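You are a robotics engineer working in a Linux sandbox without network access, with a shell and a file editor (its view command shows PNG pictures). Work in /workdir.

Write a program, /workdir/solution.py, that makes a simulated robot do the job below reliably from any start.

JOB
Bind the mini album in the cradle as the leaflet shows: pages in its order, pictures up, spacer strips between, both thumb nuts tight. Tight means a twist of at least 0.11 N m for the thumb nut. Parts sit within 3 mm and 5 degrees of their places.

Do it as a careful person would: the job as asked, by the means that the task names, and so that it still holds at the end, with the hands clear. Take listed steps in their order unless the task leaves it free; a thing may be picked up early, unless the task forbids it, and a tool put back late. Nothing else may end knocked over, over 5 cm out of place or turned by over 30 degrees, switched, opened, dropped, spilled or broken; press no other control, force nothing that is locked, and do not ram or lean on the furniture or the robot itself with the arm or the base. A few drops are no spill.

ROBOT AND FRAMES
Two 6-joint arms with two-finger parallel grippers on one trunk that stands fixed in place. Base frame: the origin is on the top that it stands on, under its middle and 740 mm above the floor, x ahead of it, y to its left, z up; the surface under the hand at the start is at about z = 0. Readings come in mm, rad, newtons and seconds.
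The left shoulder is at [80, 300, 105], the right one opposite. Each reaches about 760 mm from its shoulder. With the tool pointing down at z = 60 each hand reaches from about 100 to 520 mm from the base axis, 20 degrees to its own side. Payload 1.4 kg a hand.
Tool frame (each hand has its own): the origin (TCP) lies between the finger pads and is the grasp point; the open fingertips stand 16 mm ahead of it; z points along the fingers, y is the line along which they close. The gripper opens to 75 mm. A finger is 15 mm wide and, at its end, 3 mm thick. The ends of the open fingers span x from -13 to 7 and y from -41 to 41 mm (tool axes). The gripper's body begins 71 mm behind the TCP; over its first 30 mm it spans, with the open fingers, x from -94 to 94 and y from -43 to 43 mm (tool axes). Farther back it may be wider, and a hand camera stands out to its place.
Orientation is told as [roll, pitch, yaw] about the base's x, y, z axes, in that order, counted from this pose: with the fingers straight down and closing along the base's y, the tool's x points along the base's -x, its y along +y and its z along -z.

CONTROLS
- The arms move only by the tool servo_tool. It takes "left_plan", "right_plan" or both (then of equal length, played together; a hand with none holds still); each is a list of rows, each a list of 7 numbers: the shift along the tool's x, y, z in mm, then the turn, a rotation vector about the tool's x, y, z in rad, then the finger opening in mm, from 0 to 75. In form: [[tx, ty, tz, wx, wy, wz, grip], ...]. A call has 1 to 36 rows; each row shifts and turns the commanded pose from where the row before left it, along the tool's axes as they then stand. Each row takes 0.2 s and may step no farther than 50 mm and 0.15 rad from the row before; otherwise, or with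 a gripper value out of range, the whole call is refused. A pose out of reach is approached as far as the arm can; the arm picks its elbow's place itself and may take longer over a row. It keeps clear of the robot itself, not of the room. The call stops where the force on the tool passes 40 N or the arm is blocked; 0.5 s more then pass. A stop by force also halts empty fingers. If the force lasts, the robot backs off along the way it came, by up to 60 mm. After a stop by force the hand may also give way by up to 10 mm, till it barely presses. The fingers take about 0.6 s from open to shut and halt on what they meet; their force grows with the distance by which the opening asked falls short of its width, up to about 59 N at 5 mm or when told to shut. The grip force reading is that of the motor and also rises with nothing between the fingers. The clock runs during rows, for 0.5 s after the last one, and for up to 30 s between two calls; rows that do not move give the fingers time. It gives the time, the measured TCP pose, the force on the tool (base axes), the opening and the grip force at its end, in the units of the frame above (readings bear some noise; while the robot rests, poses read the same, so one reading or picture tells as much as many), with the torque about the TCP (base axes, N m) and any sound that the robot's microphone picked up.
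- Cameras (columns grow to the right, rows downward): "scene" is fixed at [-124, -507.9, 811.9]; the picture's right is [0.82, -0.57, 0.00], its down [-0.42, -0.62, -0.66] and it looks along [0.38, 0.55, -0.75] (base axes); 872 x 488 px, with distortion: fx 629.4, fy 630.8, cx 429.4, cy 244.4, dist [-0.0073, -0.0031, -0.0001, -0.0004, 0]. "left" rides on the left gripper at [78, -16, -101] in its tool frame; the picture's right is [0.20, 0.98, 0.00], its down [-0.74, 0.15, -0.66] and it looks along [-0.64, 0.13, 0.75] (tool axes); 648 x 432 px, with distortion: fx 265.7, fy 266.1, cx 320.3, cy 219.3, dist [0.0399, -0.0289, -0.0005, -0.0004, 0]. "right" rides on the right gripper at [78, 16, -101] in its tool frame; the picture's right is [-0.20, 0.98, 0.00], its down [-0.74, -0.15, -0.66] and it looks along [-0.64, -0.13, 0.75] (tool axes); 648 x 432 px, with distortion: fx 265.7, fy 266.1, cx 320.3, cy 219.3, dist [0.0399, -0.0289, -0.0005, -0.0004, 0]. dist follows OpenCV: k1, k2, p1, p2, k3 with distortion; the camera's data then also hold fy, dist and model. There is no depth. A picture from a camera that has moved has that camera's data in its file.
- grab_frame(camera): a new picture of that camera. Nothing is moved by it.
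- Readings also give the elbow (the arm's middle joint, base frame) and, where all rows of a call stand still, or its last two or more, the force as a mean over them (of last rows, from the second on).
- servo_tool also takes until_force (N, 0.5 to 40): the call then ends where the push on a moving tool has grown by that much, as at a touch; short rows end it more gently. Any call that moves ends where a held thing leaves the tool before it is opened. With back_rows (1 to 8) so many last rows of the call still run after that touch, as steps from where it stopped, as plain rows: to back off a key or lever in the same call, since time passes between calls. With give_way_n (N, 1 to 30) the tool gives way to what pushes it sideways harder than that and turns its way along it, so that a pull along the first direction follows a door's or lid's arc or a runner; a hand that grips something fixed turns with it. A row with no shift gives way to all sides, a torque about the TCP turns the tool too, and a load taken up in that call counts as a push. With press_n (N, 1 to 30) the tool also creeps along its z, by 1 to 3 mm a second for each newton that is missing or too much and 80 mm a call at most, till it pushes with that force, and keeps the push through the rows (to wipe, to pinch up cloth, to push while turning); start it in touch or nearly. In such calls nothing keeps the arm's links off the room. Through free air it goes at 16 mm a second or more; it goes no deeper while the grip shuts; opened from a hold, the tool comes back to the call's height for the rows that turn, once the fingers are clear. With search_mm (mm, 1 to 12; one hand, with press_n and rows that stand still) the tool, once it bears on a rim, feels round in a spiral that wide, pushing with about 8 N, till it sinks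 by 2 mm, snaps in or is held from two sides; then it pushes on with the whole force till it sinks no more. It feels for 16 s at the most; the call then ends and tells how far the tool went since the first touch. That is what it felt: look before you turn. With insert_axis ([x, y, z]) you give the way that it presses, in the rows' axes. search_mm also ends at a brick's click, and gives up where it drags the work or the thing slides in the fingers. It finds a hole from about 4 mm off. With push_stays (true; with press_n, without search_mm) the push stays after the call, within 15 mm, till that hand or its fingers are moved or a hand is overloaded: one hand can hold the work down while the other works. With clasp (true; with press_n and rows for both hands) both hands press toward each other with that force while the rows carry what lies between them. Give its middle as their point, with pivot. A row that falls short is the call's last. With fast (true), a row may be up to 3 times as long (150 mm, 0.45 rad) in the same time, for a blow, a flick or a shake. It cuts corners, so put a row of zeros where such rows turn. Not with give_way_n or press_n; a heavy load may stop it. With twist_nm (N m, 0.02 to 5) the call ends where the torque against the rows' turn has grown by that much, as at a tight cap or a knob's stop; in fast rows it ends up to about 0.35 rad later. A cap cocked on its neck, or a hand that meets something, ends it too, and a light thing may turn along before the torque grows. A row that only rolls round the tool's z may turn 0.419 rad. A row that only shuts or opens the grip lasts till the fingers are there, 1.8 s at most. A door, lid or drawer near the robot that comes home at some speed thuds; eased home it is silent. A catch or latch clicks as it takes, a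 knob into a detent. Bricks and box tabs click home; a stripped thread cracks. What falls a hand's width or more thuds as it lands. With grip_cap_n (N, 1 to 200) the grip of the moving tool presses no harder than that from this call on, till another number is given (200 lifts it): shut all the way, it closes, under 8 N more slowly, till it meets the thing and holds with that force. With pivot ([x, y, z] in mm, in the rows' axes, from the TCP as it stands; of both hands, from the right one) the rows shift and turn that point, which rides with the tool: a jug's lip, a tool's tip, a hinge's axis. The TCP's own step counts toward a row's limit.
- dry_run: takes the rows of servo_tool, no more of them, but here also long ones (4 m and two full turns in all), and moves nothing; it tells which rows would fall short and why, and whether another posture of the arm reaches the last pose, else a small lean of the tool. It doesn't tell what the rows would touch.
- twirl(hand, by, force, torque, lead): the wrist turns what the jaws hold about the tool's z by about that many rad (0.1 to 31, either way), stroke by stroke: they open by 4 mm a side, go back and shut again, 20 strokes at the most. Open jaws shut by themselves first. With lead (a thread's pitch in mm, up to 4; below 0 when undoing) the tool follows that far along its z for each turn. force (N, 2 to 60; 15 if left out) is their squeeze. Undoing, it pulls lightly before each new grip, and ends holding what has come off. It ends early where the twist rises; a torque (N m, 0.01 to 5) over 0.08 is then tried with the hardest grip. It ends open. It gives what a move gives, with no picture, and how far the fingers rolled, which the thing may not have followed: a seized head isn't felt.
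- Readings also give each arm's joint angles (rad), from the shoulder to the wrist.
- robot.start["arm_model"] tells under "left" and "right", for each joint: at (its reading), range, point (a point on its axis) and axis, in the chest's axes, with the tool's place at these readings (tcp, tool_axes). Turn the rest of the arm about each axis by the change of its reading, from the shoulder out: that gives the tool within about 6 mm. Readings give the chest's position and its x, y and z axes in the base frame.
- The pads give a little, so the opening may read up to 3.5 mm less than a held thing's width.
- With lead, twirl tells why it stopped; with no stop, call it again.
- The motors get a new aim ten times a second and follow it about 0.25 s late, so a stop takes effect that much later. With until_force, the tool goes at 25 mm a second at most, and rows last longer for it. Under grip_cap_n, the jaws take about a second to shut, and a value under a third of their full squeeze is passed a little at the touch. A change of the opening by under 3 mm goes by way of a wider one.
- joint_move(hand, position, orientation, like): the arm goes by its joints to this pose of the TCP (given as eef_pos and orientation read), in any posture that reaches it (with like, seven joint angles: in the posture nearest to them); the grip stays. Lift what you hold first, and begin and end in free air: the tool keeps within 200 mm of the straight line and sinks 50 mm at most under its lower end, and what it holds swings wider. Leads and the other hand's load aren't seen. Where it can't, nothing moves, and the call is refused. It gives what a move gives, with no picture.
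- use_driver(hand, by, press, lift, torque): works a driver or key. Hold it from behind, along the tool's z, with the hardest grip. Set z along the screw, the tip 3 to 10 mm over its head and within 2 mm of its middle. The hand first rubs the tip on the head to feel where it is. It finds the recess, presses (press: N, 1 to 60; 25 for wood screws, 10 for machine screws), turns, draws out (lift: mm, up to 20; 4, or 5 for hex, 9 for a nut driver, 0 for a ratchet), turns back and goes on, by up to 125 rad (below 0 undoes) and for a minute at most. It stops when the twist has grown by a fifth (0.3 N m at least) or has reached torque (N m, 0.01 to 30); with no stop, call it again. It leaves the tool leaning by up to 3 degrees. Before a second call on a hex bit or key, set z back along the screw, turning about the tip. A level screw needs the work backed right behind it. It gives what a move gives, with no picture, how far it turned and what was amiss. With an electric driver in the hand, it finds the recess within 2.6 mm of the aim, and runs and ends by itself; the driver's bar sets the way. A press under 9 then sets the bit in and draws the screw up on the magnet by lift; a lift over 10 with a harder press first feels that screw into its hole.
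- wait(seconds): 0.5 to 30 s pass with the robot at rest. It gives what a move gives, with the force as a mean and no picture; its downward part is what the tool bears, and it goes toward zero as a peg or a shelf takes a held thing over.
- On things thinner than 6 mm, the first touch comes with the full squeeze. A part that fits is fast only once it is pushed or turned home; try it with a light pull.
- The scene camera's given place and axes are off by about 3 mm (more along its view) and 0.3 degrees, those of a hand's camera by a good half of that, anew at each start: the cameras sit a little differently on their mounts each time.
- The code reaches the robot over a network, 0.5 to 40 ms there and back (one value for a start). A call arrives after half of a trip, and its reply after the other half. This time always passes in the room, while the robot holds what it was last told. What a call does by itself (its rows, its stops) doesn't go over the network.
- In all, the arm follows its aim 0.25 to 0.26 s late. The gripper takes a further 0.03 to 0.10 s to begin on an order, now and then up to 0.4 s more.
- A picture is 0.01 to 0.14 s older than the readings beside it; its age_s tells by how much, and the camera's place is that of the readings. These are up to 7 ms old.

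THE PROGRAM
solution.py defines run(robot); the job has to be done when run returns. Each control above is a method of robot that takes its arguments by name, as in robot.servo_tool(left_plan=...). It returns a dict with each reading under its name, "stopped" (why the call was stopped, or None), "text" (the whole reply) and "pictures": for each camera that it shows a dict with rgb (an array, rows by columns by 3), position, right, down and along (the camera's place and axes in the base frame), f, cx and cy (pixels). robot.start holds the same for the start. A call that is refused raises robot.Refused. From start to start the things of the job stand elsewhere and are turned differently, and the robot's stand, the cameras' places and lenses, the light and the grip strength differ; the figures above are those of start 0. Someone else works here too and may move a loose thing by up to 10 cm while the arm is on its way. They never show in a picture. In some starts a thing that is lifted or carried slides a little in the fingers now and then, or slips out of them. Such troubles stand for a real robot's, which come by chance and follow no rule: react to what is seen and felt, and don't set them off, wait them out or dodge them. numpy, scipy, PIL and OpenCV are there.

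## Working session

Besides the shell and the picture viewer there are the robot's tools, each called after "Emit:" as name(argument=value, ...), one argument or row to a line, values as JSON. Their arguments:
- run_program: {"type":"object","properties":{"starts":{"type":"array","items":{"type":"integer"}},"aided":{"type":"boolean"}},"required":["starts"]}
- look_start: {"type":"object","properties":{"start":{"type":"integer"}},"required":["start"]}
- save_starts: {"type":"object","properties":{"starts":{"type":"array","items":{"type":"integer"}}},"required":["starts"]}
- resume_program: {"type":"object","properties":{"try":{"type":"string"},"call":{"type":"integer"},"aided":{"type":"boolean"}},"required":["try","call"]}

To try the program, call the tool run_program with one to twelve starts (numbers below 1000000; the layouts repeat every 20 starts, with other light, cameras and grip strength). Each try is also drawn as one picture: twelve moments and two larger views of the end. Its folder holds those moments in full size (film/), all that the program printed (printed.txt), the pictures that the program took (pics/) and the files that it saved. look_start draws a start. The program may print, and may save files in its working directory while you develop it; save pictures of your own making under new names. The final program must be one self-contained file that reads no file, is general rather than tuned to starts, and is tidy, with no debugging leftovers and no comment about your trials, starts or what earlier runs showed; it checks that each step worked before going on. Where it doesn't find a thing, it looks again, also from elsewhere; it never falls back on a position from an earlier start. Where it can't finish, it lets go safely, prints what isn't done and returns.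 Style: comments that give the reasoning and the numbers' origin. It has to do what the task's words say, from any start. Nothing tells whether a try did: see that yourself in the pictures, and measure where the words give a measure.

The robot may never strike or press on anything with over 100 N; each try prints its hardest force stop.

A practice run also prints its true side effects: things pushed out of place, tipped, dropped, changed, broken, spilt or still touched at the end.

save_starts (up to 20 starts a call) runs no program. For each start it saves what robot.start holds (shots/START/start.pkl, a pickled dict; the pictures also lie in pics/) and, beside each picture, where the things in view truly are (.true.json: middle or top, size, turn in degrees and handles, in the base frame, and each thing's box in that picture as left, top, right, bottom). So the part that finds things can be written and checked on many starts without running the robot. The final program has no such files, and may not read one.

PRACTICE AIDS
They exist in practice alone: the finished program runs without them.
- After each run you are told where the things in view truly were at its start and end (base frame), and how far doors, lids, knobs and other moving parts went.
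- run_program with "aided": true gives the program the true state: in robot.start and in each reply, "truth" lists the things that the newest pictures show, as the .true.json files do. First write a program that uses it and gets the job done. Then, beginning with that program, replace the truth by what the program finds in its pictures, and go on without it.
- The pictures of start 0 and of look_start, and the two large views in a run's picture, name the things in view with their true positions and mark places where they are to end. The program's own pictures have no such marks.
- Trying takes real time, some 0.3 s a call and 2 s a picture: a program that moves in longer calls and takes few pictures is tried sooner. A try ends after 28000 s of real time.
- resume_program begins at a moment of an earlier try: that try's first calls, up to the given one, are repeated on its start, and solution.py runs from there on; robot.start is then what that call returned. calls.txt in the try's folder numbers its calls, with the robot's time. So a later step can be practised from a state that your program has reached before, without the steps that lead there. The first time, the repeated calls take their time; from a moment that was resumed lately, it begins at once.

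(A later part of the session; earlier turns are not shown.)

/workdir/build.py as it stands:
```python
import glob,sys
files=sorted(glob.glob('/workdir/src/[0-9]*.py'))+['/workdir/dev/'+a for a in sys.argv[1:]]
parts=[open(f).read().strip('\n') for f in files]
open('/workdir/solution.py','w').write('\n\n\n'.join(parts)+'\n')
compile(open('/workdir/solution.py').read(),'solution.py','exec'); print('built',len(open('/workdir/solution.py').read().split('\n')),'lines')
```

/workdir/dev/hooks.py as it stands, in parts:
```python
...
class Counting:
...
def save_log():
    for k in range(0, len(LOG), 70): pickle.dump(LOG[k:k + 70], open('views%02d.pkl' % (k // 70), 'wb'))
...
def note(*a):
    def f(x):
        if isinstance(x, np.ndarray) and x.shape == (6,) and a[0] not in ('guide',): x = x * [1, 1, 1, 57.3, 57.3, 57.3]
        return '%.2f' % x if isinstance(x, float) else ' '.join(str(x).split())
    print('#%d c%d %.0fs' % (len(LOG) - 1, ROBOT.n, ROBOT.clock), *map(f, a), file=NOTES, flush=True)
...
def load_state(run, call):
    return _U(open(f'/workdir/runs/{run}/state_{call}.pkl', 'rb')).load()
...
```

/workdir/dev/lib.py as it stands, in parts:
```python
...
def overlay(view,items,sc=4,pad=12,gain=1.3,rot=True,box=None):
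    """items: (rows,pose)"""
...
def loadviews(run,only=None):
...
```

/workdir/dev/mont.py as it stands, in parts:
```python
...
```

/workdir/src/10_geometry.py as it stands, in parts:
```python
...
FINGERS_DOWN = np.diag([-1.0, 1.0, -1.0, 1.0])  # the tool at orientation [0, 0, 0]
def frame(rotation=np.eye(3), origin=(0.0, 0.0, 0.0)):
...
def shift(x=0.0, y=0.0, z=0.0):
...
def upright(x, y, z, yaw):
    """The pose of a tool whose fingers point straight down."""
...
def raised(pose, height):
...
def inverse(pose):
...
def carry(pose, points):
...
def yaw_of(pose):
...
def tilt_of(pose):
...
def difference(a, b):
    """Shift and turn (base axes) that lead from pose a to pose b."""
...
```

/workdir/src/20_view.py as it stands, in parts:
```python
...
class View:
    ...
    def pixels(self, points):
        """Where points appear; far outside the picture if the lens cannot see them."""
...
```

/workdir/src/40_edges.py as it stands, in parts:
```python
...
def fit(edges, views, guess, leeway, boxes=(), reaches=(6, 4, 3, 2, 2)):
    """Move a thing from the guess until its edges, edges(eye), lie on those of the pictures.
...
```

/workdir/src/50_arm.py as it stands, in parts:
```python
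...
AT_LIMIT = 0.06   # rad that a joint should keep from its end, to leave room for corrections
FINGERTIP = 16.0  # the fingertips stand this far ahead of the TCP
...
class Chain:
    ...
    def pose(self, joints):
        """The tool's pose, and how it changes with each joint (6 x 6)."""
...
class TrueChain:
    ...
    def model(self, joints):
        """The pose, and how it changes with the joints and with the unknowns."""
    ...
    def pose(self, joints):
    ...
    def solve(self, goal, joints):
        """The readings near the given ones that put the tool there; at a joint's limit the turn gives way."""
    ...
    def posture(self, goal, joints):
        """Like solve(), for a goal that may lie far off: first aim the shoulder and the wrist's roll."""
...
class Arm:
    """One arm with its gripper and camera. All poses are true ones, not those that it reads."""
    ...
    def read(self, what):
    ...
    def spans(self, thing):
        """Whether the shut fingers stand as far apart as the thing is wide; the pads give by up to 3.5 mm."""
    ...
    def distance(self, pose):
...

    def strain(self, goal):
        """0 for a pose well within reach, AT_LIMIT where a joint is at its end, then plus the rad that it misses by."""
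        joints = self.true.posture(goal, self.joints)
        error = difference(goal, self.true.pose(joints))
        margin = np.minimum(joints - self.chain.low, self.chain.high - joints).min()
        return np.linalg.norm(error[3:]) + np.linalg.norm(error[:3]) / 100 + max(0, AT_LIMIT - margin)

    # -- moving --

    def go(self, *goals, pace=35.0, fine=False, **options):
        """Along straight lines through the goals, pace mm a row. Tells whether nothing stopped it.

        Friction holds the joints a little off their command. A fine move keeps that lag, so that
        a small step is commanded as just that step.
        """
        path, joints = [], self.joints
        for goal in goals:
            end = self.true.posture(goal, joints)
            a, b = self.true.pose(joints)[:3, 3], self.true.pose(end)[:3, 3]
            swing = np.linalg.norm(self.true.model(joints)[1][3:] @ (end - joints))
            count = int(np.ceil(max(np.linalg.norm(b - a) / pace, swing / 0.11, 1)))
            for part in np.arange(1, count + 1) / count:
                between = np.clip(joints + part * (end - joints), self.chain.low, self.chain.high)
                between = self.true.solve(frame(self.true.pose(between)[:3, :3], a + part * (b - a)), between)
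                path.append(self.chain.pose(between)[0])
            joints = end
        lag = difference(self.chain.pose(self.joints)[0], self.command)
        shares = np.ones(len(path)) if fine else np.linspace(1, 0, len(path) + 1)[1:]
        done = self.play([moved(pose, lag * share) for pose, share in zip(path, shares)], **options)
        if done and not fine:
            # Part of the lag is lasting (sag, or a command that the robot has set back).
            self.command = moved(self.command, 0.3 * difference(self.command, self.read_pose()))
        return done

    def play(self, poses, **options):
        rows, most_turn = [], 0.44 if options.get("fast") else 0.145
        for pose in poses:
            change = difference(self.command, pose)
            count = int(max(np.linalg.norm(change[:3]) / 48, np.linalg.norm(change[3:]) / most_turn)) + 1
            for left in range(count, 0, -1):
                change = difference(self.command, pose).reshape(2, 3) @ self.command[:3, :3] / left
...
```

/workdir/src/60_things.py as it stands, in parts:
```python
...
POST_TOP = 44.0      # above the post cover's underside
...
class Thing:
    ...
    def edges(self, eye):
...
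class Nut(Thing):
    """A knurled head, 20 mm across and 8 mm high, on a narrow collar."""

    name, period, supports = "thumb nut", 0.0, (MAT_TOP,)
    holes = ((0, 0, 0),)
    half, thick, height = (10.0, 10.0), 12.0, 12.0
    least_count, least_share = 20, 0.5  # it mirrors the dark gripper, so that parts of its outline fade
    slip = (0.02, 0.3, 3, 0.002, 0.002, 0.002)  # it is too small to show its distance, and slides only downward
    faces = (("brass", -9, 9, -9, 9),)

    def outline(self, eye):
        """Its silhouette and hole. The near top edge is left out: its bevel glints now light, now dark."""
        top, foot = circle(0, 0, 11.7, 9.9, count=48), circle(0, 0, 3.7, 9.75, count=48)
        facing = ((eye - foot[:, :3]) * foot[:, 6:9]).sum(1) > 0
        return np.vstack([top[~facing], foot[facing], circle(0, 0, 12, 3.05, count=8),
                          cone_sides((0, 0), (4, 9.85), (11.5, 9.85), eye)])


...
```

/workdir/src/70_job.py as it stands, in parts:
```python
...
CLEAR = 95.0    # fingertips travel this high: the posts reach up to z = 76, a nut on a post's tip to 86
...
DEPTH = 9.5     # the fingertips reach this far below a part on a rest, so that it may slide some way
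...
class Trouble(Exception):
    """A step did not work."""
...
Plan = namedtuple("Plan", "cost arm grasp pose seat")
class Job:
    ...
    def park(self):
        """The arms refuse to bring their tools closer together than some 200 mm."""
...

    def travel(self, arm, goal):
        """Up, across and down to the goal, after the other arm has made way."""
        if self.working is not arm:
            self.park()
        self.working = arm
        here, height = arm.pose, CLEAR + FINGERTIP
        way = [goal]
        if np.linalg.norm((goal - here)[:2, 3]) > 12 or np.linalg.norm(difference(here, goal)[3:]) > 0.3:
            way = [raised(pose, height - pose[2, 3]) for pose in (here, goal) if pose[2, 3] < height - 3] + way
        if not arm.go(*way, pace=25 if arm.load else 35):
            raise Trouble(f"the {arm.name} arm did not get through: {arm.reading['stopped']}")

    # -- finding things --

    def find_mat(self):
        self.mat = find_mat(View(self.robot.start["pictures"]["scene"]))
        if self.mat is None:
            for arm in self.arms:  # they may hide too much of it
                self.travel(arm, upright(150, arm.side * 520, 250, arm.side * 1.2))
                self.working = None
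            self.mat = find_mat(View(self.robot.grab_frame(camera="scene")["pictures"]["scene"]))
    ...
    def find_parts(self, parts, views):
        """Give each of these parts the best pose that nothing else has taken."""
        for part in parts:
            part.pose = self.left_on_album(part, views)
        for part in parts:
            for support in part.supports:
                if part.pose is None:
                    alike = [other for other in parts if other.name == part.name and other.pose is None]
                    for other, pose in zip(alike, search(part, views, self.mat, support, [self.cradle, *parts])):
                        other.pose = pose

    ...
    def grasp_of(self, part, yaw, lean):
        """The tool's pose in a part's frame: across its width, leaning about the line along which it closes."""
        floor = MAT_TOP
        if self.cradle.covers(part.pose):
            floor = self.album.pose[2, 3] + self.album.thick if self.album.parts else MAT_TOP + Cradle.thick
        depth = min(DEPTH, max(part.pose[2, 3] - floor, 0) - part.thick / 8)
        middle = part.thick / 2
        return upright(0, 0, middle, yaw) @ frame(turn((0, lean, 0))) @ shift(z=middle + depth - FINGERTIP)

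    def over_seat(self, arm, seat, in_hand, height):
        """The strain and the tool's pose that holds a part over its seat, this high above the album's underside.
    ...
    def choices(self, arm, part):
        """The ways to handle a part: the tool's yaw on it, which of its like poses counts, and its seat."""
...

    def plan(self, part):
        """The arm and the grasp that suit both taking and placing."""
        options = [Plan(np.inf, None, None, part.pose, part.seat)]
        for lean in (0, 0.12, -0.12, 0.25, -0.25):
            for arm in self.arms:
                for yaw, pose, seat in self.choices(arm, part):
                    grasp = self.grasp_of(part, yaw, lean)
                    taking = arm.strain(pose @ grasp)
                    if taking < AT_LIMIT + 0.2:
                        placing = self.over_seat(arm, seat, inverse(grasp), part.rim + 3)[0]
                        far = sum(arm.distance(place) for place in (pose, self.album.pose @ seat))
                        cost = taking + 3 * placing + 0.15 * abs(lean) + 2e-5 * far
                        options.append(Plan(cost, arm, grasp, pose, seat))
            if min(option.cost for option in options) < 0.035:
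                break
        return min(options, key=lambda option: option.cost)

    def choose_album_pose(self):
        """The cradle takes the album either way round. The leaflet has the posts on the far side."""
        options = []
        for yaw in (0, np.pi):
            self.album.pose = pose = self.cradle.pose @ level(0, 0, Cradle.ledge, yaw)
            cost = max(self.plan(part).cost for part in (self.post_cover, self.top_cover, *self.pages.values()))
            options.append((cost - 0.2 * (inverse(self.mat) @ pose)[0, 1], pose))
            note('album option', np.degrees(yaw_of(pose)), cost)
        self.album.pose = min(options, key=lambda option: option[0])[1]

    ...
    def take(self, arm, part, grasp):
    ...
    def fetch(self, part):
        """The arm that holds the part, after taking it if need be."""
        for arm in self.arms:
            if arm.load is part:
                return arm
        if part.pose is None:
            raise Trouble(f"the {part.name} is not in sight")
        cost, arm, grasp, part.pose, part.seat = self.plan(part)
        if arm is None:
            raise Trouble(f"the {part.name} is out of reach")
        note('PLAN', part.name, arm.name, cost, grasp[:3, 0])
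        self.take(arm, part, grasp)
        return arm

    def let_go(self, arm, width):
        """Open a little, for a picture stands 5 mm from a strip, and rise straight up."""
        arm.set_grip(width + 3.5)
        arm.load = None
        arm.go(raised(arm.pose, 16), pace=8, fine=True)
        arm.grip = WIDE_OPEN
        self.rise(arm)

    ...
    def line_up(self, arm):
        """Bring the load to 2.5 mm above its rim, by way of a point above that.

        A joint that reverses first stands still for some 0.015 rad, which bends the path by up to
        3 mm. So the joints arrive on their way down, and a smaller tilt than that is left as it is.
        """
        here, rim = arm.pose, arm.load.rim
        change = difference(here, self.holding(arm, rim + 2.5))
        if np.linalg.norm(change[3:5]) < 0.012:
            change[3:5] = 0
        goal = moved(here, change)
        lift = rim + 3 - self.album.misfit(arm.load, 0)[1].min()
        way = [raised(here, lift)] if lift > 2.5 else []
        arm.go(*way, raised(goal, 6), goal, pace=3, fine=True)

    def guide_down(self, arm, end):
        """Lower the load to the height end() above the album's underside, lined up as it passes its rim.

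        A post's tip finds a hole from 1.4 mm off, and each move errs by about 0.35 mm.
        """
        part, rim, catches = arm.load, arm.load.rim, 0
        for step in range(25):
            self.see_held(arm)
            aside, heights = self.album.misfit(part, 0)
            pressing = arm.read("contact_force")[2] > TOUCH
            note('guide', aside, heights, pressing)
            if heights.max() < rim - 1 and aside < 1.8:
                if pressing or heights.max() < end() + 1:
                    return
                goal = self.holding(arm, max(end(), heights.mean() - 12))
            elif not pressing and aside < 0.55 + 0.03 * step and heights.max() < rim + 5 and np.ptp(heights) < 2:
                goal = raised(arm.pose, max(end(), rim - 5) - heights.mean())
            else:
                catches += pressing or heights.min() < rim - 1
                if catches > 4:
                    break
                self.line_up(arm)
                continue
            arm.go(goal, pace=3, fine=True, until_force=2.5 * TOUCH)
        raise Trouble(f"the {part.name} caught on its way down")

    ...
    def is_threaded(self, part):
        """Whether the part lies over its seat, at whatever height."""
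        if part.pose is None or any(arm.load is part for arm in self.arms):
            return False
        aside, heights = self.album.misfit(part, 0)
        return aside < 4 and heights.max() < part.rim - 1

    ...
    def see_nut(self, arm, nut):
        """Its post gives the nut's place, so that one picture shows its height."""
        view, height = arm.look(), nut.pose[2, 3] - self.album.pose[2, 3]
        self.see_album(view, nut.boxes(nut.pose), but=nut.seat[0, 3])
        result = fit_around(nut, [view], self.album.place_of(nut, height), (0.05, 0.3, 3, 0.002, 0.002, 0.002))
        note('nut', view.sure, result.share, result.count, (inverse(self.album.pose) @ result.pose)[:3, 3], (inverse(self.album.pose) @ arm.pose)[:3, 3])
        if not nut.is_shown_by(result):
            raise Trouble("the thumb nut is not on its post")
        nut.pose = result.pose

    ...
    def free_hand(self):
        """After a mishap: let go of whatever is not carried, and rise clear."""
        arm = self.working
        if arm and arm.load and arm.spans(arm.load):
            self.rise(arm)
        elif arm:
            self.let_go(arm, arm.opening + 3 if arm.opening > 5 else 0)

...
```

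```bash
cd /workdir; sed -n '57,76p;148,156p;208,212p' runs/027_start22/notes.txt | cut -c1-200; echo; n=$(grep -n "STATE.*patterned" runs/027_start24/notes.txt | head -1 | cut -d: -f1); tail -n +$n runs/027_start24/notes.txt | grep -v " true " | cut -c1-600 | head -75 | grep -v " held "
```

```text
#35 c77 108s STATE 77 red page
#35 c77 108s PLAN red page right 0.02 [ 1. -0. 0.]
#36 c79 110s lying red page True 0.97 246 [ 0.15 -0.06 0.07 0.04 -0.02 -0.09]
#37 c81 112s lying red page True 0.97 238 [-0.02 0.05 0. 0.02 -0.01 0.01]
#37 c81 112s grasp error [ 0.83 -2.93 -3.16]
#38 c83 113s lying red page True 0.97 220 [-0.01 0.01 0.01 0.01 -0.01 -0.01]
#38 c83 113s grasp error [-1.59 -2.25 -0.49]
#39 c85 114s lying red page True 0.96 214 [ 0.02 0.01 0.01 -0. 0. -0.02]
#39 c85 114s grasp error [-1.6 -1.18 2.67]
#40 c87 115s lying red page True 0.97 232 [ 0.01 -0.01 0.01 0.01 0.01 0. ]
#40 c87 115s grasp error [ 1.02 2.99 -0.13]
#41 c89 116s lying red page True 0.97 235 [ 0. -0. 0. -0. 0.01 0. ]
#41 c89 116s grasp error [ 0.19 2.03 -2.64]
#41 c90 117s shut 57.20 30.4
#42 c92 118s held red page True 0.95 191 [ 1.4 0.01 -0.52 0.2 0.55 0.07] 57.20 [-3.6 -6.4 -4.2]
#42 c93 120s TROUBLE the right arm did not get through: None
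#42 c95 122s TROUBLE the right arm did not get through: None
#48 c109 141s cradle 0.85 212 [ 1.29 0.3 0.04 -0.03 0. -0.12]
#48 c109 141s found [('patterned cover', None), ('yellow page', [334.0, 236.0, 20.0]), ('green page', [224.0, 236.0, 20.0]), ('blue page', [224.0, 86.0, 20.0]), ('spacer strip', [234.0, -244.0, 20.0])
#49 c112 161s held red page True 0.91 191 [ 0.1 0.03 -0.01 -0.27 0. -0.02] 57.20 [-0.5 -0.7 1.2]
#83 c189 235s STATE 189 spacer strip
#83 c189 235s PLAN spacer strip right 0.01 [ 1. -0. 0.]
#83 c191 243s TROUBLE the right arm did not get through: None
#89 c207 266s cradle 0.83 368 [-0.58 -0.93 0.05 -0.05 -0.04 -0.11]
#89 c207 266s found [('patterned cover', [332.0, -394.0, 20.0]), ('yellow page', [334.0, 236.0, 20.0]), ('blue page', [224.0, 86.0, 20.0]), ('spacer strip', [180.0, -244.0, 20.0]), ('spacer strip', [3
#89 c207 266s PLAN spacer strip right 0.01 [ 1. -0. 0.]
#89 c209 280s TROUBLE the right arm did not get through: None
#95 c225 302s cradle 0.78 348 [-0.63 -0.97 0.04 -0.03 -0.04 -0.22]
#95 c225 302s found [('patterned cover', [332.0, -394.0, 20.0]), ('yellow page', [334.0, 236.0, 20.0]), ('blue page', [224.0, 86.0, 20.0]), ('spacer strip', [342.0, -244.0, 20.0]), ('spacer strip', [1
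#120 c283 372s STATE 283 spacer strip
#120 c283 372s PLAN spacer strip right 0.01 [ 1. -0. 0.]
#120 c285 381s TROUBLE the right arm did not get through: None
#126 c301 404s cradle 0.88 355 [ 0.35 0.02 0.05 0. -0.03 0.19]
#126 c301 404s found [('patterned cover', [332.0, -394.0, 20.0]), ('blue page', [224.0, 86.0, 20.0]), ('spacer strip', [180.0, -244.0, 20.0]), ('spacer strip', [396.0, -244.0, 20.0]), ('thumb nut', [3

#134 c305 340s STATE 305 patterned cover
#134 c305 340s PLAN patterned cover right 0.03 [ 0.99 -0. -0.12]
#135 c307 343s lying patterned cover True 0.90 206 [ 0.01 -0.06 -0.02 -0.01 0.01 0.02]
#136 c309 345s lying patterned cover True 0.88 206 [-0.03 0.03 0.01 -0.02 -0. 0.02]
#136 c309 345s grasp error [-0.24 -0.35 -4.73]
#137 c311 347s lying patterned cover True 0.92 184 [ 0. 0.02 -0.03 0. 0. 0. ]
#137 c311 347s grasp error [ 0.21 -1.14 0.86]
#137 c312 348s shut 59.10 26.2
#139 c316 354s album True 0.93 117 0.65 48 [ 0.71 0.14 -0. -0. -0. 0. ] [-0.36 -0.24]
#140 c318 356s guide 2.94 [51.45 51.56] False
#141 c320 357s guide 0.69 [48.05 48.33] False
#142 c322 359s guide 0.94 [45.13 45.55] False
#143 c324 361s guide 0.96 [44.6 44.92] False
#144 c326 363s guide 0.98 [47.72 47.97] False
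#145 c328 365s guide 0.98 [44.68 45.04] False
#146 c330 366s guide 0.44 [47.82 47.88] False
#147 c332 368s guide 0.62 [43.89 44.07] False
#148 c334 368s guide 0.74 [44.08 44.2 ] False
#149 c336 369s guide 0.80 [44.09 44.21] False
#150 c338 370s guide 0.96 [43.82 43.91] False
#151 c340 372s guide 0.69 [44.27 44.61] False
#152 c342 373s guide 0.54 [43.13 43.45] False
#153 c344 374s guide 0.36 [43.38 43.64] False
#154 c346 375s guide 0.34 [43.48 43.72] False
#155 c348 376s guide 0.61 [44.5 44.57] False
#156 c350 377s guide 0.41 [43.66 43.78] False
#157 c352 378s guide 0.95 [44.53 44.49] False
#158 c354 379s guide 0.78 [44.25 44.3 ] False
#159 c356 380s guide 0.67 [43.94 43.88] False
#160 c358 380s guide 0.70 [43.94 43.88] False
#161 c360 381s guide 0.71 [43.94 43.87] False
#162 c362 382s guide 0.71 [43.94 43.88] False
#163 c364 383s guide 0.73 [43.93 43.87] False
#164 c366 384s guide 0.15 [43.07 42.97] False
#164 c367 385s TROUBLE the patterned cover caught on its way down
#170 c381 403s cradle 0.78 175 [-0.17 -0.16 0.06 0.01 -0. -0.11]
#170 c381 403s found [('thumb nut', [409.0, 105.0, 8.0]), ('thumb nut', None)]
#171 c384 412s album True 0.92 115 0.70 47 [-0.2 0.02 -0. 0. -0. 0.04] [-0.5 -0.21]
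#172 c386 414s guide 1.48 [50.2 50.55] False
#173 c388 416s guide 0.56 [48.69 48.99] False
#174 c390 417s guide 0.63 [43.14 43.46] False
#175 c392 419s guide 0.55 [47.19 47.52] False
```

```bash
cd /workdir/dev; cat > t2.py <<'E'
from lib import *
import sys
V=loadviews('027_start20',only=[157,163,164,172,173])
ims=[]
for k in (157,163,164,172,173):
    v=V[k]; t=[x for x in (v.truth['things'] if isinstance(v.truth,dict) else v.truth) if 'nut' in x['name']]
    t=max(t,key=lambda x:x['centre'][2]); P=shift(*t['centre'])@shift(z=-6)
    n=Nut(); r=fit(n.edges,[v],P,(1,1,1,.002,.002,.002)); print(k,t['centre'],r.share,r.pose[:3,3]-P[:3,3])
    c=v.pixels(P[:3,3]+(0,0,6)).astype(int)
    ims.append(overlay(v,[(n.edges(carry(inverse(r.pose),v.eye)),r.pose)],sc=4,box=(c[0]-45,c[1]-45,c[0]+45,c[1]+45)))
cv2.imwrite('/workdir/pics/t2.png',np.hstack(ims)[...,::-1])
E
python t2.py
```

```text
157 [249.0, -15.0, 79.0] 0.9545454545454546 [0.19 0.63 0.06]
163 [249.0, -15.0, 77.0] 0.9545454545454546 [-0.19  0.54  0.41]
164 [248.0, -15.0, 76.0] 0.9545454545454546 [0.32 0.69 0.36]
172 [248.0, -15.0, 76.0] 0.9242424242424242 [0.29 0.66 0.41]
173 [248.0, -15.0, 76.0] 0.9545454545454546 [0.33 0.65 0.46]
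```

View /workdir/pics/t2.png

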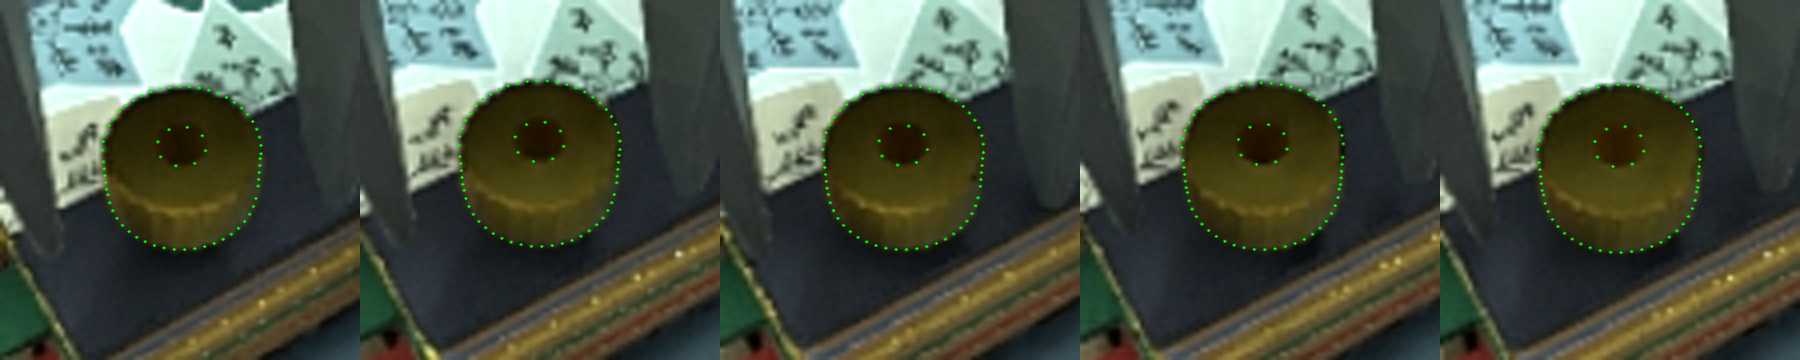

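```bash
cd /workdir; cat > dev/resume0.py <<'E'
RUN, CALL = '027_start22', 189
_play = Arm.play
def _logged_play(self, poses, **o):
    r = _play(self, poses, **o)
    note('play', self.name, r, len(poses), poses[-1][:3, 3], self.read('eef_pos'), self.read('joint angles'), [l for l in self.reading['text'].split('\n') if ':' not in l[:22] or 'short' in l])
    return r
Arm.play = _logged_play
def run(robot):
    global ROBOT
    ROBOT = Counting(robot, CALL)
    job = load_state(RUN, CALL)
    try:
        for a in job.arms: a.reading = robot.start
        note(job.left.read('eef_pos'), job.right.read('eef_pos'), job.working.name, job.right.chain.low, job.right.chain.high)
        job.fetch(job.strips[2])
    except Exception:
        print(traceback.format_exc()[-600:])
    save_log()
E
python build.py hooks.py resume0.py
```

```text
built 1747 lines
```

Emit:
resume_program(
  try="027_start22",
  call=189,
  aided=true,
)

```text
start 22: the program ran to its end; ended at 235 s after 0 calls; force stops 0; side effects: none; picture: runs/028_start22/film.png
truly, at the start (base frame, mm): binding cradle middle [230.0, -80.0, 23.0], turned -90.0 degrees; post cover middle [225.0, -395.0, 42.0], turned -90.0 degrees; spacer strip middle [182.0, -245.0, 22.0], turned -89.0 degrees; album page middle [335.0, 81.0, 23.0], turned -87.0 degrees; spacer strip middle [236.0, -245.0, 22.0], turned -92.0 degrees; album page middle [225.0, 231.0, 23.0], turned -89.0 degrees; spacer strip middle [290.0, -245.0, 22.0], turned -90.0 degrees; album page middle [335.0, 231.0, 23.0], turned -91.0 degrees; spacer strip middle [344.0, -245.0, 22.0], turned -88.0 degrees; album page middle [225.0, 81.0, 23.0], turned -93.0 degrees; spacer strip middle [398.0, -245.0, 22.0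], turned -91.0 degrees; patterned cover middle [335.0, -395.0, 22.0], turned -92.0 degrees; thumb nut middle [351.0, -28.0, 14.0], turned 14.0 degrees; thumb nut middle [367.0, -130.0, 14.0], turned -36.0 degrees; drying rest middle [290.0, -245.0, 14.0], turned -90.0 degrees; drying rest middle [280.0, 235.0, 14.0], turned -90.0 degrees
truly, at the end (base frame, mm): binding cradle middle [230.0, -80.0, 23.0], turned -90.0 degrees; post cover middle [230.0, -80.0, 54.0], turned -90.0 degrees; spacer strip middle [182.0, -245.0, 22.0], turned -89.0 degrees; album page middle [230.0, -84.0, 42.0], turned -90.0 degrees; spacer strip middle [250.0, -80.0, 43.0], turned -90.0 degrees; album page middle [230.0, -85.0, 48.0], turned -91.0 degrees; spacer strip middle [249.0, -80.0, 37.0], turned 90.0 degrees; album page middle [335.0, 231.0, 23.0], turned -91.0 degrees; spacer strip middle [344.0, -245.0, 22.0], turned -88.0 degrees; album page middle [225.0, 80.0, 23.0], turned -93.0 degrees; spacer strip middle [398.0, -245.0, 22.0], turned -91.0 degrees; patterned cover middle [335.0, -395.0, 22.0], turned -92.0 degrees; thumb nut middle [351.0, -28.0, 14.0], turned 14.0 degrees; thumb nut middle [367.0, -130.0, 14.0], turned -36.0 degrees; project board middle [290.0, -80.0, 4.0], turned -90.0 degrees; drying rest middle [280.0, -395.0, 14.0], turned -90.0 degrees
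^^^^^^^^^^^^^^^
  File "solution.py", line 1693, in note
    print('#%d c%d %.0fs' % (len(LOG) - 1, ROBOT.n, ROBOT.clock), *map(f, a), file=NOTES, flush=True)
    ~~~~~^^^^^^^^^^^^^^^^^^^^^^^^^^^^^^^^^^^^^^^^^^^^^^^^^^^^^^^^^^^^^^^^^^^^^^^^^^^^^^^^^^^^^^^^^^^^
  File "solution.py", line 1691, in f
    if isinstance(x, np.ndarray) and x.shape == (6,) and a[0] not in ('guide',): x = x * [1, 1, 1, 57.3, 57.3, 57.3]
                                                         ^^^^^^^^^^^^^^^^^^^^^^
ValueError: The truth value of an array with more than one element is ambiguous. Use a.any() or a.all()
```

```bash
cd /workdir; cut -c1-700 runs/028_start22/notes.txt
```

```text
(no output)
```

```bash
cd /workdir; sed -i "s/note(job.left.read/note('x', job.left.read/; s/job.right.chain.low, job.right.chain.high/job.right.chain.low.tolist(), job.right.chain.high.tolist()/" dev/resume0.py; python build.py hooks.py resume0.py
```

```text
built 1747 lines
```

Emit:
resume_program(
  try="027_start22",
  call=189,
  aided=true,
)

```text
start 22: the program ran to its end; ended at 243 s after 2 calls; force stops 0; side effects: none; picture: runs/029_start22/film.png
truly, at the start (base frame, mm): binding cradle middle [230.0, -80.0, 23.0], turned -90.0 degrees; post cover middle [225.0, -395.0, 42.0], turned -90.0 degrees; spacer strip middle [182.0, -245.0, 22.0], turned -89.0 degrees; album page middle [335.0, 81.0, 23.0], turned -87.0 degrees; spacer strip middle [236.0, -245.0, 22.0], turned -92.0 degrees; album page middle [225.0, 231.0, 23.0], turned -89.0 degrees; spacer strip middle [290.0, -245.0, 22.0], turned -90.0 degrees; album page middle [335.0, 231.0, 23.0], turned -91.0 degrees; spacer strip middle [344.0, -245.0, 22.0], turned -88.0 degrees; album page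 middle [225.0, 81.0, 23.0], turned -93.0 degrees; spacer strip middle [398.0, -245.0, 22.0], turned -91.0 degrees; patterned cover middle [335.0, -395.0, 22.0], turned -92.0 degrees; thumb nut middle [351.0, -28.0, 14.0], turned 14.0 degrees; thumb nut middle [367.0, -130.0, 14.0], turned -36.0 degrees; drying rest middle [290.0, -245.0, 14.0], turned -90.0 degrees; drying rest middle [280.0, 235.0, 14.0], turned -90.0 degrees
truly, at the end (base frame, mm): binding cradle middle [230.0, -80.0, 23.0], turned -90.0 degrees; post cover middle [230.0, -80.0, 54.0], turned -90.0 degrees; spacer strip middle [182.0, -245.0, 22.0], turned -89.0 degrees; album page middle [230.0, -84.0, 42.0], turned -90.0 degrees; spacer strip middle [250.0, -80.0, 43.0], turned -90.0 degrees; album page middle [230.0, -85.0, 48.0], turned -91.0 degrees; spacer strip middle [249.0, -80.0, 37.0], turned 90.0 degrees; album page middle [335.0, 231.0, 23.0], turned -91.0 degrees; spacer strip middle [344.0, -245.0, 22.0], turned -88.0 degrees; spacer strip middle [398.0, -245.0, 22.0], turned -91.0 degrees; patterned cover middle [335.0, -395.0, 22.0], turned -92.0 degrees; thumb nut middle [351.0, -28.0, 14.0], turned 14.0 degrees; thumb nut middle [367.0, -130.0, 14.0], turned -36.0 degrees; drying rest middle [290.0, -245.0, 14.0], turned -90.0 degrees; drying rest middle [280.0, -395.0, 14.0], turned -90.0 degrees; project board middle [290.0, -80.0, 4.0], turned -90.0 degrees
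Traceback (most recent call last):
  File "solution.py", line 1743, in run
    job.fetch(job.strips[2])
    ~~~~~~~~~^^^^^^^^^^^^^^^
  File "solution.py", line 1389, in fetch
    self.take(arm, part, grasp)
    ~~~~~~~~~^^^^^^^^^^^^^^^^^^
  File "solution.py", line 1350, in take
    self.travel(arm, goal(part.height + 27))
    ~~~~~~~~~~~^^^^^^^^^^^^^^^^^^^^^^^^^^^^^
  File "solution.py", line 1160, in travel
    raise Trouble(f"the {arm.name} arm did not get through: {arm.reading['stopped']}")
<run_path>.Trouble: the right arm did not get through: None
```

```bash
cd /workdir; cut -c1-700 runs/029_start22/notes.txt
```

```text
#-1 c189 0s x [236.8 -67. 116.4] [ 235.3 -373.5 189.7] left [-2.56309, -1.51589, 0.45, -1.51589, 0.05491, -2.03949] [2.99942, 2.03949, 3.03433, 1.51589, 3.08669, 2.03949]
#-1 c189 0s PLAN spacer strip right 0.01 [ 1. -0. 0.]
#-1 c190 239s play left True 15 [231.67 364.1 188.36] [231.9 363.8 186.9] [-0.28 -0.24 0. 1.77 1.51 1.57 -0.3 ] ["left joints allow a turn about the tool's z of: [1.047, -1.745]"]
#-1 c191 243s play right False 17 [ 185.96 -247.88 59.96] [ 185.8 -247.4 83. ] [ 0.07 -0.62 0. 2.42 1.32 1.57 1.7 ] ["right hand out of reach, approached as far as the arm can: row 17 (row 17: the arm would meet the robot's body; short by 23.0 mm and 0.0 rad)", "right joints allow a turn about the tool's z of: [0.175, -4.363]"]
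```

```bash
cd /workdir; cat > dev/resume1.py <<'E'
RUN, CALL = '027_start22', 189
def run(robot):
    global ROBOT
    ROBOT = Counting(robot, CALL)
    job = load_state(RUN, CALL)
    for a in job.arms: a.reading = robot.start
    job.park()
    arm = job.right
    first = True
    for x, y in ((182, -245), (160, -245), (182, -300), (182, -145), (150, -100), (150, 0), (225, -395), (200, -395)):
        res = []
        for yaw in (-90, -45, 0, 45, 90):
          for lean in (0,):
            goal = upright(x, y, 27, np.radians(yaw))
            joints = arm.true.posture(goal, arm.joints)
            poses = [arm.chain.pose(arm.true.posture(raised(goal, 85), arm.joints))[0], arm.chain.pose(joints)[0]]
            rows, c = [], arm.command
            for p in poses:
                rows.append([*(difference(c, p).reshape(2, 3) @ c[:3, :3]).ravel(), 40]); c = p
            r = robot.dry_run(right_plan=np.array(rows).tolist())
            if first: note('keys', list(r), r['text'], r.get('stopped')); first = False
            note('dry', x, y, yaw, float(arm.strain(goal)), joints.round(2).tolist(), r['text'][:330])
E
python build.py hooks.py resume1.py
```

```text
built 1751 lines
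```

Emit:
resume_program(
  try="027_start22",
  call=189,
  aided=true,
)

```text
start 22: the program ran to its end; ended at 240 s after 41 calls; force stops 0; side effects: none; picture: runs/030_start22/film.png
truly, at the start (base frame, mm): binding cradle middle [230.0, -80.0, 23.0], turned -90.0 degrees; post cover middle [225.0, -395.0, 42.0], turned -90.0 degrees; spacer strip middle [182.0, -245.0, 22.0], turned -89.0 degrees; album page middle [335.0, 81.0, 23.0], turned -87.0 degrees; spacer strip middle [236.0, -245.0, 22.0], turned -92.0 degrees; album page middle [225.0, 231.0, 23.0], turned -89.0 degrees; spacer strip middle [290.0, -245.0, 22.0], turned -90.0 degrees; album page middle [335.0, 231.0, 23.0], turned -91.0 degrees; spacer strip middle [344.0, -245.0, 22.0], turned -88.0 degrees; album page middle [225.0, 81.0, 23.0], turned -93.0 degrees; spacer strip middle [398.0, -245.0, 22.0], turned -91.0 degrees; patterned cover middle [335.0, -395.0, 22.0], turned -92.0 degrees; thumb nut middle [351.0, -28.0, 14.0], turned 14.0 degrees; thumb nut middle [367.0, -130.0, 14.0], turned -36.0 degrees; drying rest middle [290.0, -245.0, 14.0], turned -90.0 degrees; drying rest middle [280.0, 235.0, 14.0], turned -90.0 degrees
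truly, at the end (base frame, mm): binding cradle middle [230.0, -80.0, 23.0], turned -90.0 degrees; post cover middle [230.0, -80.0, 54.0], turned -90.0 degrees; spacer strip middle [182.0, -245.0, 22.0], turned -89.0 degrees; album page middle [230.0, -84.0, 42.0], turned -90.0 degrees; spacer strip middle [250.0, -80.0, 43.0], turned -90.0 degrees; album page middle [230.0, -85.0, 48.0], turned -91.0 degrees; spacer strip middle [249.0, -80.0, 37.0], turned 90.0 degrees; album page middle [335.0, 231.0, 23.0], turned -91.0 degrees; spacer strip middle [344.0, -245.0, 22.0], turned -88.0 degrees; album page middle [225.0, 80.0, 23.0], turned -93.0 degrees; spacer strip middle [398.0, -245.0, 22.0], turned -91.0 degrees; patterned cover middle [335.0, -395.0, 22.0], turned -92.0 degrees; thumb nut middle [351.0, -28.0, 14.0], turned 14.0 degrees; thumb nut middle [367.0, -130.0, 14.0], turned -36.0 degrees; drying rest middle [280.0, -395.0, 14.0], turned -90.0 degrees; drying rest middle [290.0, -245.0, 14.0], turned -90.0 degrees
```

```bash
cd /workdir; head -1 runs/030_start22/notes.txt | cut -c1-900; tail -n +2 runs/030_start22/notes.txt | cut -c15-250
```

```text
#-1 c190 239s keys ['stopped', 'text', 'right hand would fall short', 'truth', 'pictures'] right hand would fall short: row 2 (row 2: the arm would meet the robot's body; short by 49.0 mm and 0.0 rad; no clear posture reaches the last pose from here; it does with the tool turned by [0.017, 0.262, 0.0] rad about the base axes) None
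dry 182 -245 -90 0.00 [0.05, -0.59, 2.62, 1.09, 1.57, 1.7] right hand would fall short: row 2 (row 2: the arm would meet the robot's body; short by 49.0 mm and 0.0 rad; no clear posture reaches the last pose from here; it does with the 
dry 182 -245 -45 0.00 [0.13, -0.42, 2.54, 1.0, 1.57, 0.99] every row is in reach
dry 182 -245 0 0.00 [0.3, -0.33, 2.49, 0.96, 1.57, 0.38] every row is in reach
dry 182 -245 45 0.00 [0.5, -0.33, 2.49, 0.96, 1.56, -0.21] right hand would fall short: row 2 (row 2: the arm would meet the robot's body; short by 52.0 mm and 0.0 rad; no clear posture reaches the last pose from here; it does with the 
dry 182 -245 90 0.00 [0.67, -0.42, 2.54, 1.0, 1.56, -0.82] every row is in reach
dry 160 -245 -90 0.00 [0.07, -0.71, 2.66, 1.17, 1.57, 1.71] right hand would fall short: row 2 (row 2: the arm would meet the robot's body; short by 85.0 mm and 0.0 rad; no clear posture reaches the last pose from here; it does with the
dry 160 -245 -45 0.00 [0.15, -0.53, 2.6, 1.06, 1.57, 1.01] right hand would fall short: row 2 (row 2: the arm would meet the robot's body; short by 64.0 mm and 0.0 rad; no clear posture reaches the last pose from here; it does with the 
dry 160 -245 0 0.00 [0.34, -0.43, 2.55, 1.0, 1.57, 0.42] every row is in reach
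dry 160 -245 45 0.00 [0.57, -0.42, 2.54, 1.0, 1.56, -0.14] right hand would fall short: row 2 (row 2: the arm would meet the robot's body; short by 69.0 mm and 0.0 rad; no clear posture reaches the last pose from here; it does with the 
dry 160 -245 90 0.00 [0.77, -0.5, 2.58, 1.04, 1.56, -0.72] right hand would fall short: row 2 (row 2: the arm would meet the robot's body; short by 52.0 mm and 0.0 rad; no clear posture reaches the last pose from here; it does with the 
dry 182 -300 -90 0.00 [-0.39, -0.54, 2.6, 1.06, 1.58, 1.26] right hand would fall short: row 2 (row 2: the arm would meet the robot's body; short by 37.0 mm and 0.0 rad; no clear posture reaches the last pose from here; it does with the
dry 182 -300 -45 0.00 [-0.23, -0.41, 2.53, 0.99, 1.57, 0.63] every row is in reach
dry 182 -300 0 0.00 [-0.03, -0.36, 2.51, 0.98, 1.57, 0.05] right hand would fall short: row 2 (row 2: the arm would meet the robot's body; short by 52.0 mm and 0.0 rad; no clear posture reaches the last pose from here; it does with the 
dry 182 -300 45 0.00 [0.17, -0.41, 2.54, 1.0, 1.57, -0.53] right hand would fall short: row 2 (row 2: the arm would meet the robot's body; short by 29.0 mm and 0.0 rad; no clear posture reaches the last pose from here; it does with the 
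dry 182 -300 90 0.00 [0.32, -0.55, 2.61, 1.07, 1.57, -1.18] right hand would fall short: row 2 (row 2: the arm would meet the robot's body; short by 49.0 mm and 0.0 rad; no clear posture reaches the last pose from here; it does with the
dry 182 -145 -90 0.34 [0.67, -0.33, 2.49, 0.96, 1.54, 2.04] every row is in reach
dry 182 -145 -45 0.00 [0.67, -0.24, 2.42, 0.93, 1.56, 1.53] every row is in reach
dry 182 -145 0 0.00 [0.75, -0.11, 2.32, 0.91, 1.56, 0.82] every row is in reach
dry 182 -145 45 0.00 [0.88, -0.06, 2.28, 0.9, 1.56, 0.17] every row is in reach
dry 182 -145 90 0.00 [1.02, -0.09, 2.3, 0.9, 1.56, -0.47] every row is in reach
dry 150 -100 -90 0.61 [0.94, -0.23, 2.42, 0.93, 1.53, 2.04] every row is in reach
dry 150 -100 -45 0.00 [0.95, -0.2, 2.39, 0.92, 1.56, 1.81] every row is in reach
dry 150 -100 0 0.00 [0.98, -0.06, 2.28, 0.9, 1.56, 1.06] every row is in reach
dry 150 -100 45 0.00 [1.09, 0.01, 2.2, 0.9, 1.56, 0.38] every row is in reach
dry 150 -100 90 0.00 [1.22, 0.01, 2.2, 0.9, 1.55, -0.27] every row is in reach
dry 150 0 -90 0.81 [1.14, 0.14, 2.06, 0.92, 1.53, 2.04] every row is in reach
dry 150 0 -45 0.04 [1.15, 0.14, 2.06, 0.91, 1.55, 2.01] every row is in reach
dry 150 0 0 0.00 [1.16, 0.26, 1.92, 0.94, 1.55, 1.23] every row is in reach
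dry 150 0 45 0.00 [1.23, 0.34, 1.8, 0.96, 1.55, 0.52] every row is in reach
dry 150 0 90 0.00 [1.32, 0.35, 1.79, 0.97, 1.55, -0.17] every row is in reach
dry 225 -395 -90 0.00 [-0.72, -0.13, 2.34, 0.91, 1.58, 0.92] every row is in reach
dry 225 -395 -45 0.00 [-0.59, -0.07, 2.28, 0.9, 1.58, 0.27] every row is in reach
dry 225 -395 0 0.00 [-0.45, -0.08, 2.3, 0.9, 1.58, -0.37] every row is in reach
dry 225 -395 45 0.00 [-0.34, -0.18, 2.38, 0.92, 1.58, -1.05] every row is in reach
dry 225 -395 90 0.00 [-0.33, -0.33, 2.49, 0.96, 1.58, -1.83] every row is in reach
dry 200 -395 -90 0.00 [-0.81, -0.21, 2.4, 0.92, 1.58, 0.84] every row is in reach
dry 200 -395 -45 0.00 [-0.66, -0.15, 2.35, 0.91, 1.58, 0.2] every row is in reach
dry 200 -395 0 0.00 [-0.5, -0.17, 2.38, 0.92, 1.58, -0.43] every row is in reach
dry 200 -395 45 0.00 [-0.39, -0.28, 2.46, 0.94, 1.58, -1.1] every row is in reach
dry 200 -395 90 0.00 [-0.39, -0.44, 2.55, 1.01, 1.58, -1.88] every row is in reach
```

```bash
cd /workdir/dev; cat > t3.py <<'E'
from lib import *
V=loadviews('027_start22',only=range(34,50))
for v in V[34:50]:
    print(v.index,v.h,v.where,v.call,v.joints,v.tool[:3,3].round(1),np.degrees(yaw_of(v.tool@FINGERS_DOWN)).round(),np.degrees(tilt_of(v.tool@FINGERS_DOWN)).round(1))
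E
python t3.py; sed -n 90,98p ../runs/027_start22/calls.txt
```

```text
34 right see_held<guide_down 73 [ 0.94  0.22  1.87  1.03  1.53 -0.56] [247.4 -79.4  51.1] 90.0 1.6
35 right see_seated<stack 77 [ 0.94  0.19  1.66  1.27  1.53 -0.56] [248.1 -79.7 111. ] 90.0 1.8
36 right see_lying<take 79 [ 1.02  1.02  0.54  1.49  1.55 -0.58] [332.6  89.9  57.8] 96.0 3.3
37 right see_lying<take 81 [ 1.01  1.09  0.52  1.48  1.55 -0.54] [332.8  89.   29.8] 93.0 0.7
38 right see_lying<take 83 [ 1.01  1.1   0.52  1.48  1.56 -0.54] [335.2  88.3  27.2] 93.0 0.6
39 right see_lying<take 85 [ 1.01  1.1   0.53  1.48  1.56 -0.53] [335.3  87.2  24. ] 92.0 0.4
40 right see_lying<take 87 [ 1.01  1.09  0.55  1.49  1.56 -0.53] [332.6  83.   26.8] 92.0 0.8
41 right see_lying<take 89 [ 1.01  1.08  0.55  1.48  1.56 -0.53] [333.5  84.   29.3] 93.0 0.4
42 right see_held<take 92 [ 1.01  1.07  0.5   1.47  1.56 -0.56] [341.3  95.3  44.5] 94.0 4.1
43 right survey<look_round 98 [-0.27 -0.13  1.86  1.39  1.6  -1.77] [ 287.9 -407.2  147.1] 90.0 1.8
44 right survey<look_round 100 [ 0.28 -0.14  1.92  1.35  1.57 -1.22] [ 285.3 -276.   133.3] 90.0 0.8
45 right survey<look_round 102 [ 0.67  0.06  1.72  1.34  1.56 -0.83] [ 287.2 -160.   134.2] 90.0 0.1
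46 left survey<look_round 105 [ 0.37 -0.05  1.84  1.41  1.55 -1.2 ] [285.7 248.2 134.5] -89.0 0.2
47 left survey<look_round 107 [ 0.74  0.22  1.55  1.42  1.54 -0.85] [287.5 116.8 132.8] -91.0 0.5
48 left survey<look_round 109 [ 0.95  0.56  1.06  1.52  1.53 -0.67] [287.9  -1.1 133.8] -92.0 2.7
49 right see_held<set_on 112 [ 1.19  0.01  1.88  1.2   1.55 -0.29] [164.8 -80.8 103.7] 89.0 0.6
90 117.4 s servo_tool
91 118.5 s servo_tool
92 118.5 s grab_frame
93 120.1 s servo_tool
94 121.2 s servo_tool
95 122.1 s servo_tool
96 122.8 s servo_tool
97 127.5 s servo_tool
98 127.5 s grab_frame
```

```bash
cd /workdir; python - <<'E'
p='src/50_arm.py'; s=open(p).read()
old=s[s.index("    def strain(self, goal):"):s.index("        lag = difference(self.chain.pose(self.joints)[0], self.command)")]
new='''    def strain(self, goal):
        """0 for a pose well within reach, AT_LIMIT where a joint is at its end, then plus the rad that it misses by.

        A nearly straight elbow counts as well, for small moves then turn the joints far.
        """
        joints = self.true.posture(goal, self.joints)
        error = difference(goal, self.true.pose(joints))
        margin = np.minimum(joints - self.chain.low, self.chain.high - joints).min()
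        return (np.linalg.norm(error[3:]) + np.linalg.norm(error[:3]) / 100
                + max(0, AT_LIMIT - margin) + 0.15 * max(0, 0.9 - joints[2]))

    def meets_itself(self, *goals):
        """Close to the arm's foot, the gripper's wide body may meet it."""
        poses = [self.command, *self.route(goals, 40)[::-3][::-1]]
        rows = [[*(difference(a, b).reshape(2, 3) @ a[:3, :3]).ravel(), self.grip] for a, b in zip(poses, poses[1:])]
        return "robot's body" in self.robot.dry_run(**{self.name + "_plan": np.array(rows).tolist()})["text"]

    # -- moving --

    def route(self, goals, pace):
        """Poses as the arm reads them, pace mm apart, that lead along straight lines through the goals."""
        path, joints = [], self.joints
        for goal in goals:
            end = self.true.posture(goal, joints)
            a, b = self.true.pose(joints)[:3, 3], self.true.pose(end)[:3, 3]
            swing = np.linalg.norm(self.true.model(joints)[1][3:] @ (end - joints))
            count = int(np.ceil(max(np.linalg.norm(b - a) / pace, swing / 0.11, 1)))
            for part in np.arange(1, count + 1) / count:
                between = np.clip(joints + part * (end - joints), self.chain.low, self.chain.high)
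                between = self.true.solve(frame(self.true.pose(between)[:3, :3], a + part * (b - a)), between)
                path.append(self.chain.pose(between)[0])
            joints = end
        return path

    def go(self, *goals, pace=35.0, fine=False, **options):
        """Move through the goals, pace mm a row. Tells whether nothing stopped it.

        Friction holds the joints a little off their command. A fine move keeps that lag, so that
        a small step is commanded as just that step.
        """
        path = self.route(goals, pace)
'''
s=s.replace(old,new)
open(p,'w').write(s)

p='src/60_things.py'; s=open(p).read()
s=s.replace('''    half, thick, height = (10.0, 10.0), 12.0, 12.0
''','''    half, thick, height = (10.0, 10.0), 12.0, 12.0
    rim = POST_TOP + 2  # its thread takes hold at the post's very tip; lifted from there, it would lift the album
''')
open(p,'w').write(s)

p='src/70_job.py'; s=open(p).read()
old=s[s.index("    def travel(self"):s.index("    # -- finding things --")]
new='''    def engage(self, arm):
        """Have the other arm make way."""
        if self.working is not arm:
            self.park()
        self.working = arm

    def way_to(self, arm, goal):
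        """Up, across and down."""
        here, height = arm.pose, CLEAR + FINGERTIP
        if np.linalg.norm((goal - here)[:2, 3]) < 12 and np.linalg.norm(difference(here, goal)[3:]) < 0.3:
            return [goal]
        return [raised(pose, height - pose[2, 3]) for pose in (here, goal) if pose[2, 3] < height - 3] + [goal]

    def travel(self, arm, goal):
        self.engage(arm)
        for _ in range(4):  # a row at the edge of the reach may fall short, which ends the call
            if arm.go(*self.way_to(arm, goal), pace=25 if arm.load else 35):
                return
            if arm.reading["stopped"]:
                break
        raise Trouble(f"the {arm.name} arm did not get through")

'''
s=s.replace(old,new)
s=s.replace('''        depth = min(DEPTH, max(part.pose[2, 3] - floor, 0) - part.thick / 8)
''','''        # They must stay off what the part lies on, and off the stack until it is 4 mm down the posts.
        depth = min(DEPTH, max(part.pose[2, 3] - floor, 0) - part.thick / 8, POST_TOP - 4.5 - self.album.thick)
''')
old=s[s.index("    def plan(self, part):"):s.index("    def choose_album_pose")]
new='''    def plans(self, part):
        """The arms and grasps that suit both taking and placing, the easiest first."""
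        options = []
        for lean in (0, 0.12, -0.12, 0.25, -0.25):
            for arm in self.arms:
                for yaw, pose, seat in self.choices(arm, part):
                    grasp = self.grasp_of(part, yaw, lean)
                    taking = arm.strain(pose @ grasp)
                    if taking < AT_LIMIT + 0.3:
                        placing = self.over_seat(arm, seat, inverse(grasp), part.rim + 3)[0]
                        far = sum(arm.distance(place) for place in (pose, self.album.pose @ seat))
                        cost = taking + 3 * placing + 0.15 * abs(lean) + 2e-5 * far
                        options.append(Plan(cost, arm, grasp, pose, seat))
            options.sort(key=lambda option: -option.cost)
            while options and options[-1].cost < 0.035:  # good enough to spare the reckoning of more
                yield options.pop()
        yield from reversed(options)

'''
s=s.replace(old,new)
s=s.replace('''            cost = max(self.plan(part).cost for part in (self.post_cover, self.top_cover, *self.pages.values()))
''','''            cost = max(next((plan.cost for plan in self.plans(part)), np.inf)
                       for part in (self.post_cover, self.top_cover, *self.pages.values()))
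''')
old=s[s.index("        cost, arm, grasp, part.pose, part.seat = self.plan(part)"):s.index("    def let_go(")]
new='''        for cost, arm, grasp, pose, seat in self.plans(part):
            self.engage(arm)
            if not arm.meets_itself(*self.way_to(arm, raised(pose @ grasp, -4))):
                note('PLAN', part.name, arm.name, cost, grasp[:3, 0])
                part.pose, part.seat = pose, seat
                self.take(arm, part, grasp)
                return arm
        raise Trouble(f"the {part.name} is out of reach")

'''
s=s.replace(old,new)
s=s.replace('''        arm.go(*way, raised(goal, 6), goal, pace=3, fine=True)
''','''        arm.go(*way, raised(goal, 6), goal, pace=3, fine=not way)  # in touch, the lag is not the friction's
''')
s=s.replace("way = [raised(here, lift)] if lift > 2.5 else []","way = [raised(here, lift)] if lift > 2.4 else []")
s=s.replace("goal = raised(arm.pose, max(end(), rim - 5) - heights.mean())","goal = raised(arm.pose, max(end() - 1, rim - 5) - heights.mean())")
s=s.replace('''        if part.pose is None or any(arm.load is part for arm in self.arms):
            return False
''','''        if part.pose is None:
            return False
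''')
s=s.replace("(0.05, 0.3, 3, 0.002, 0.002, 0.002))\n        note('nut'","(0.3, 0.3, 3, 0.002, 0.002, 0.002))\n        note('nut'")
s=s.replace('''        """After a mishap: let go of whatever is not carried, and rise clear."""
        arm = self.working
        if arm and arm.load and arm.spans(arm.load):
''','''        """After a mishap: let go of whatever is not carried freely, and rise clear."""
        arm = self.working
        if arm and arm.load and arm.spans(arm.load) and not self.is_threaded(arm.load):
''')
open(p,'w').write(s)
E
ls shots | tr '\n' ' '; ls shots/0/pics; head -c 600 shots/0/pics/*scene.true.json; ls runs/027_start2[1345]/state_2*.pkl
```

```text
0 1 10 11 12 13 14 15 16 17 18 19 2 3 4 5 6 7 8 9 000_left.json
000_left.png
000_left.true.json
000_right.json
000_right.png
000_right.true.json
000_scene.json
000_scene.png
000_scene.true.json
{"time_s": 0.0, "things": [{"name": "binding cradle", "centre": [230.0, 20.0, 23.0], "size": [150.0, 100.0, 30.0], "yaw": -90.0, "tilt": 0, "foot_top_z": [8.0, 38.0], "box": [376, 235, 477, 327]}, {"name": "post cover", "centre": [225.0, -295.0, 42.0], "size": [114.0, 60.0, 44.0], "yaw": -90.0, "tilt": 0, "foot_top_z": [20.0, 64.0], "box": [528, 396, 600, 479]}, {"name": "spacer strip", "centre": [182.0, -145.0, 22.0], "size": [110.0, 20.0, 4.0], "yaw": -89.0, "tilt": 0, "foot_top_z": [20.0, 24.0], "box": [434, 336, 489, 398]}, {"name": "album page", "centre": [335.0, 181.0, 23.0], "size": [11runs/027_start21/state_20.pkl
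runs/027_start21/state_217.pkl
runs/027_start21/state_241.pkl
runs/027_start21/state_267.pkl
runs/027_start21/state_289.pkl
runs/027_start23/state_20.pkl
runs/027_start23/state_215.pkl
runs/027_start23/state_239.pkl
runs/027_start23/state_267.pkl
runs/027_start23/state_291.pkl
runs/027_start24/state_20.pkl
runs/027_start24/state_202.pkl
runs/027_start24/state_231.pkl
runs/027_start24/state_255.pkl
runs/027_start24/state_281.pkl
runs/027_start25/state_20.pkl
runs/027_start25/state_216.pkl
runs/027_start25/state_241.pkl
runs/027_start25/state_276.pkl
```

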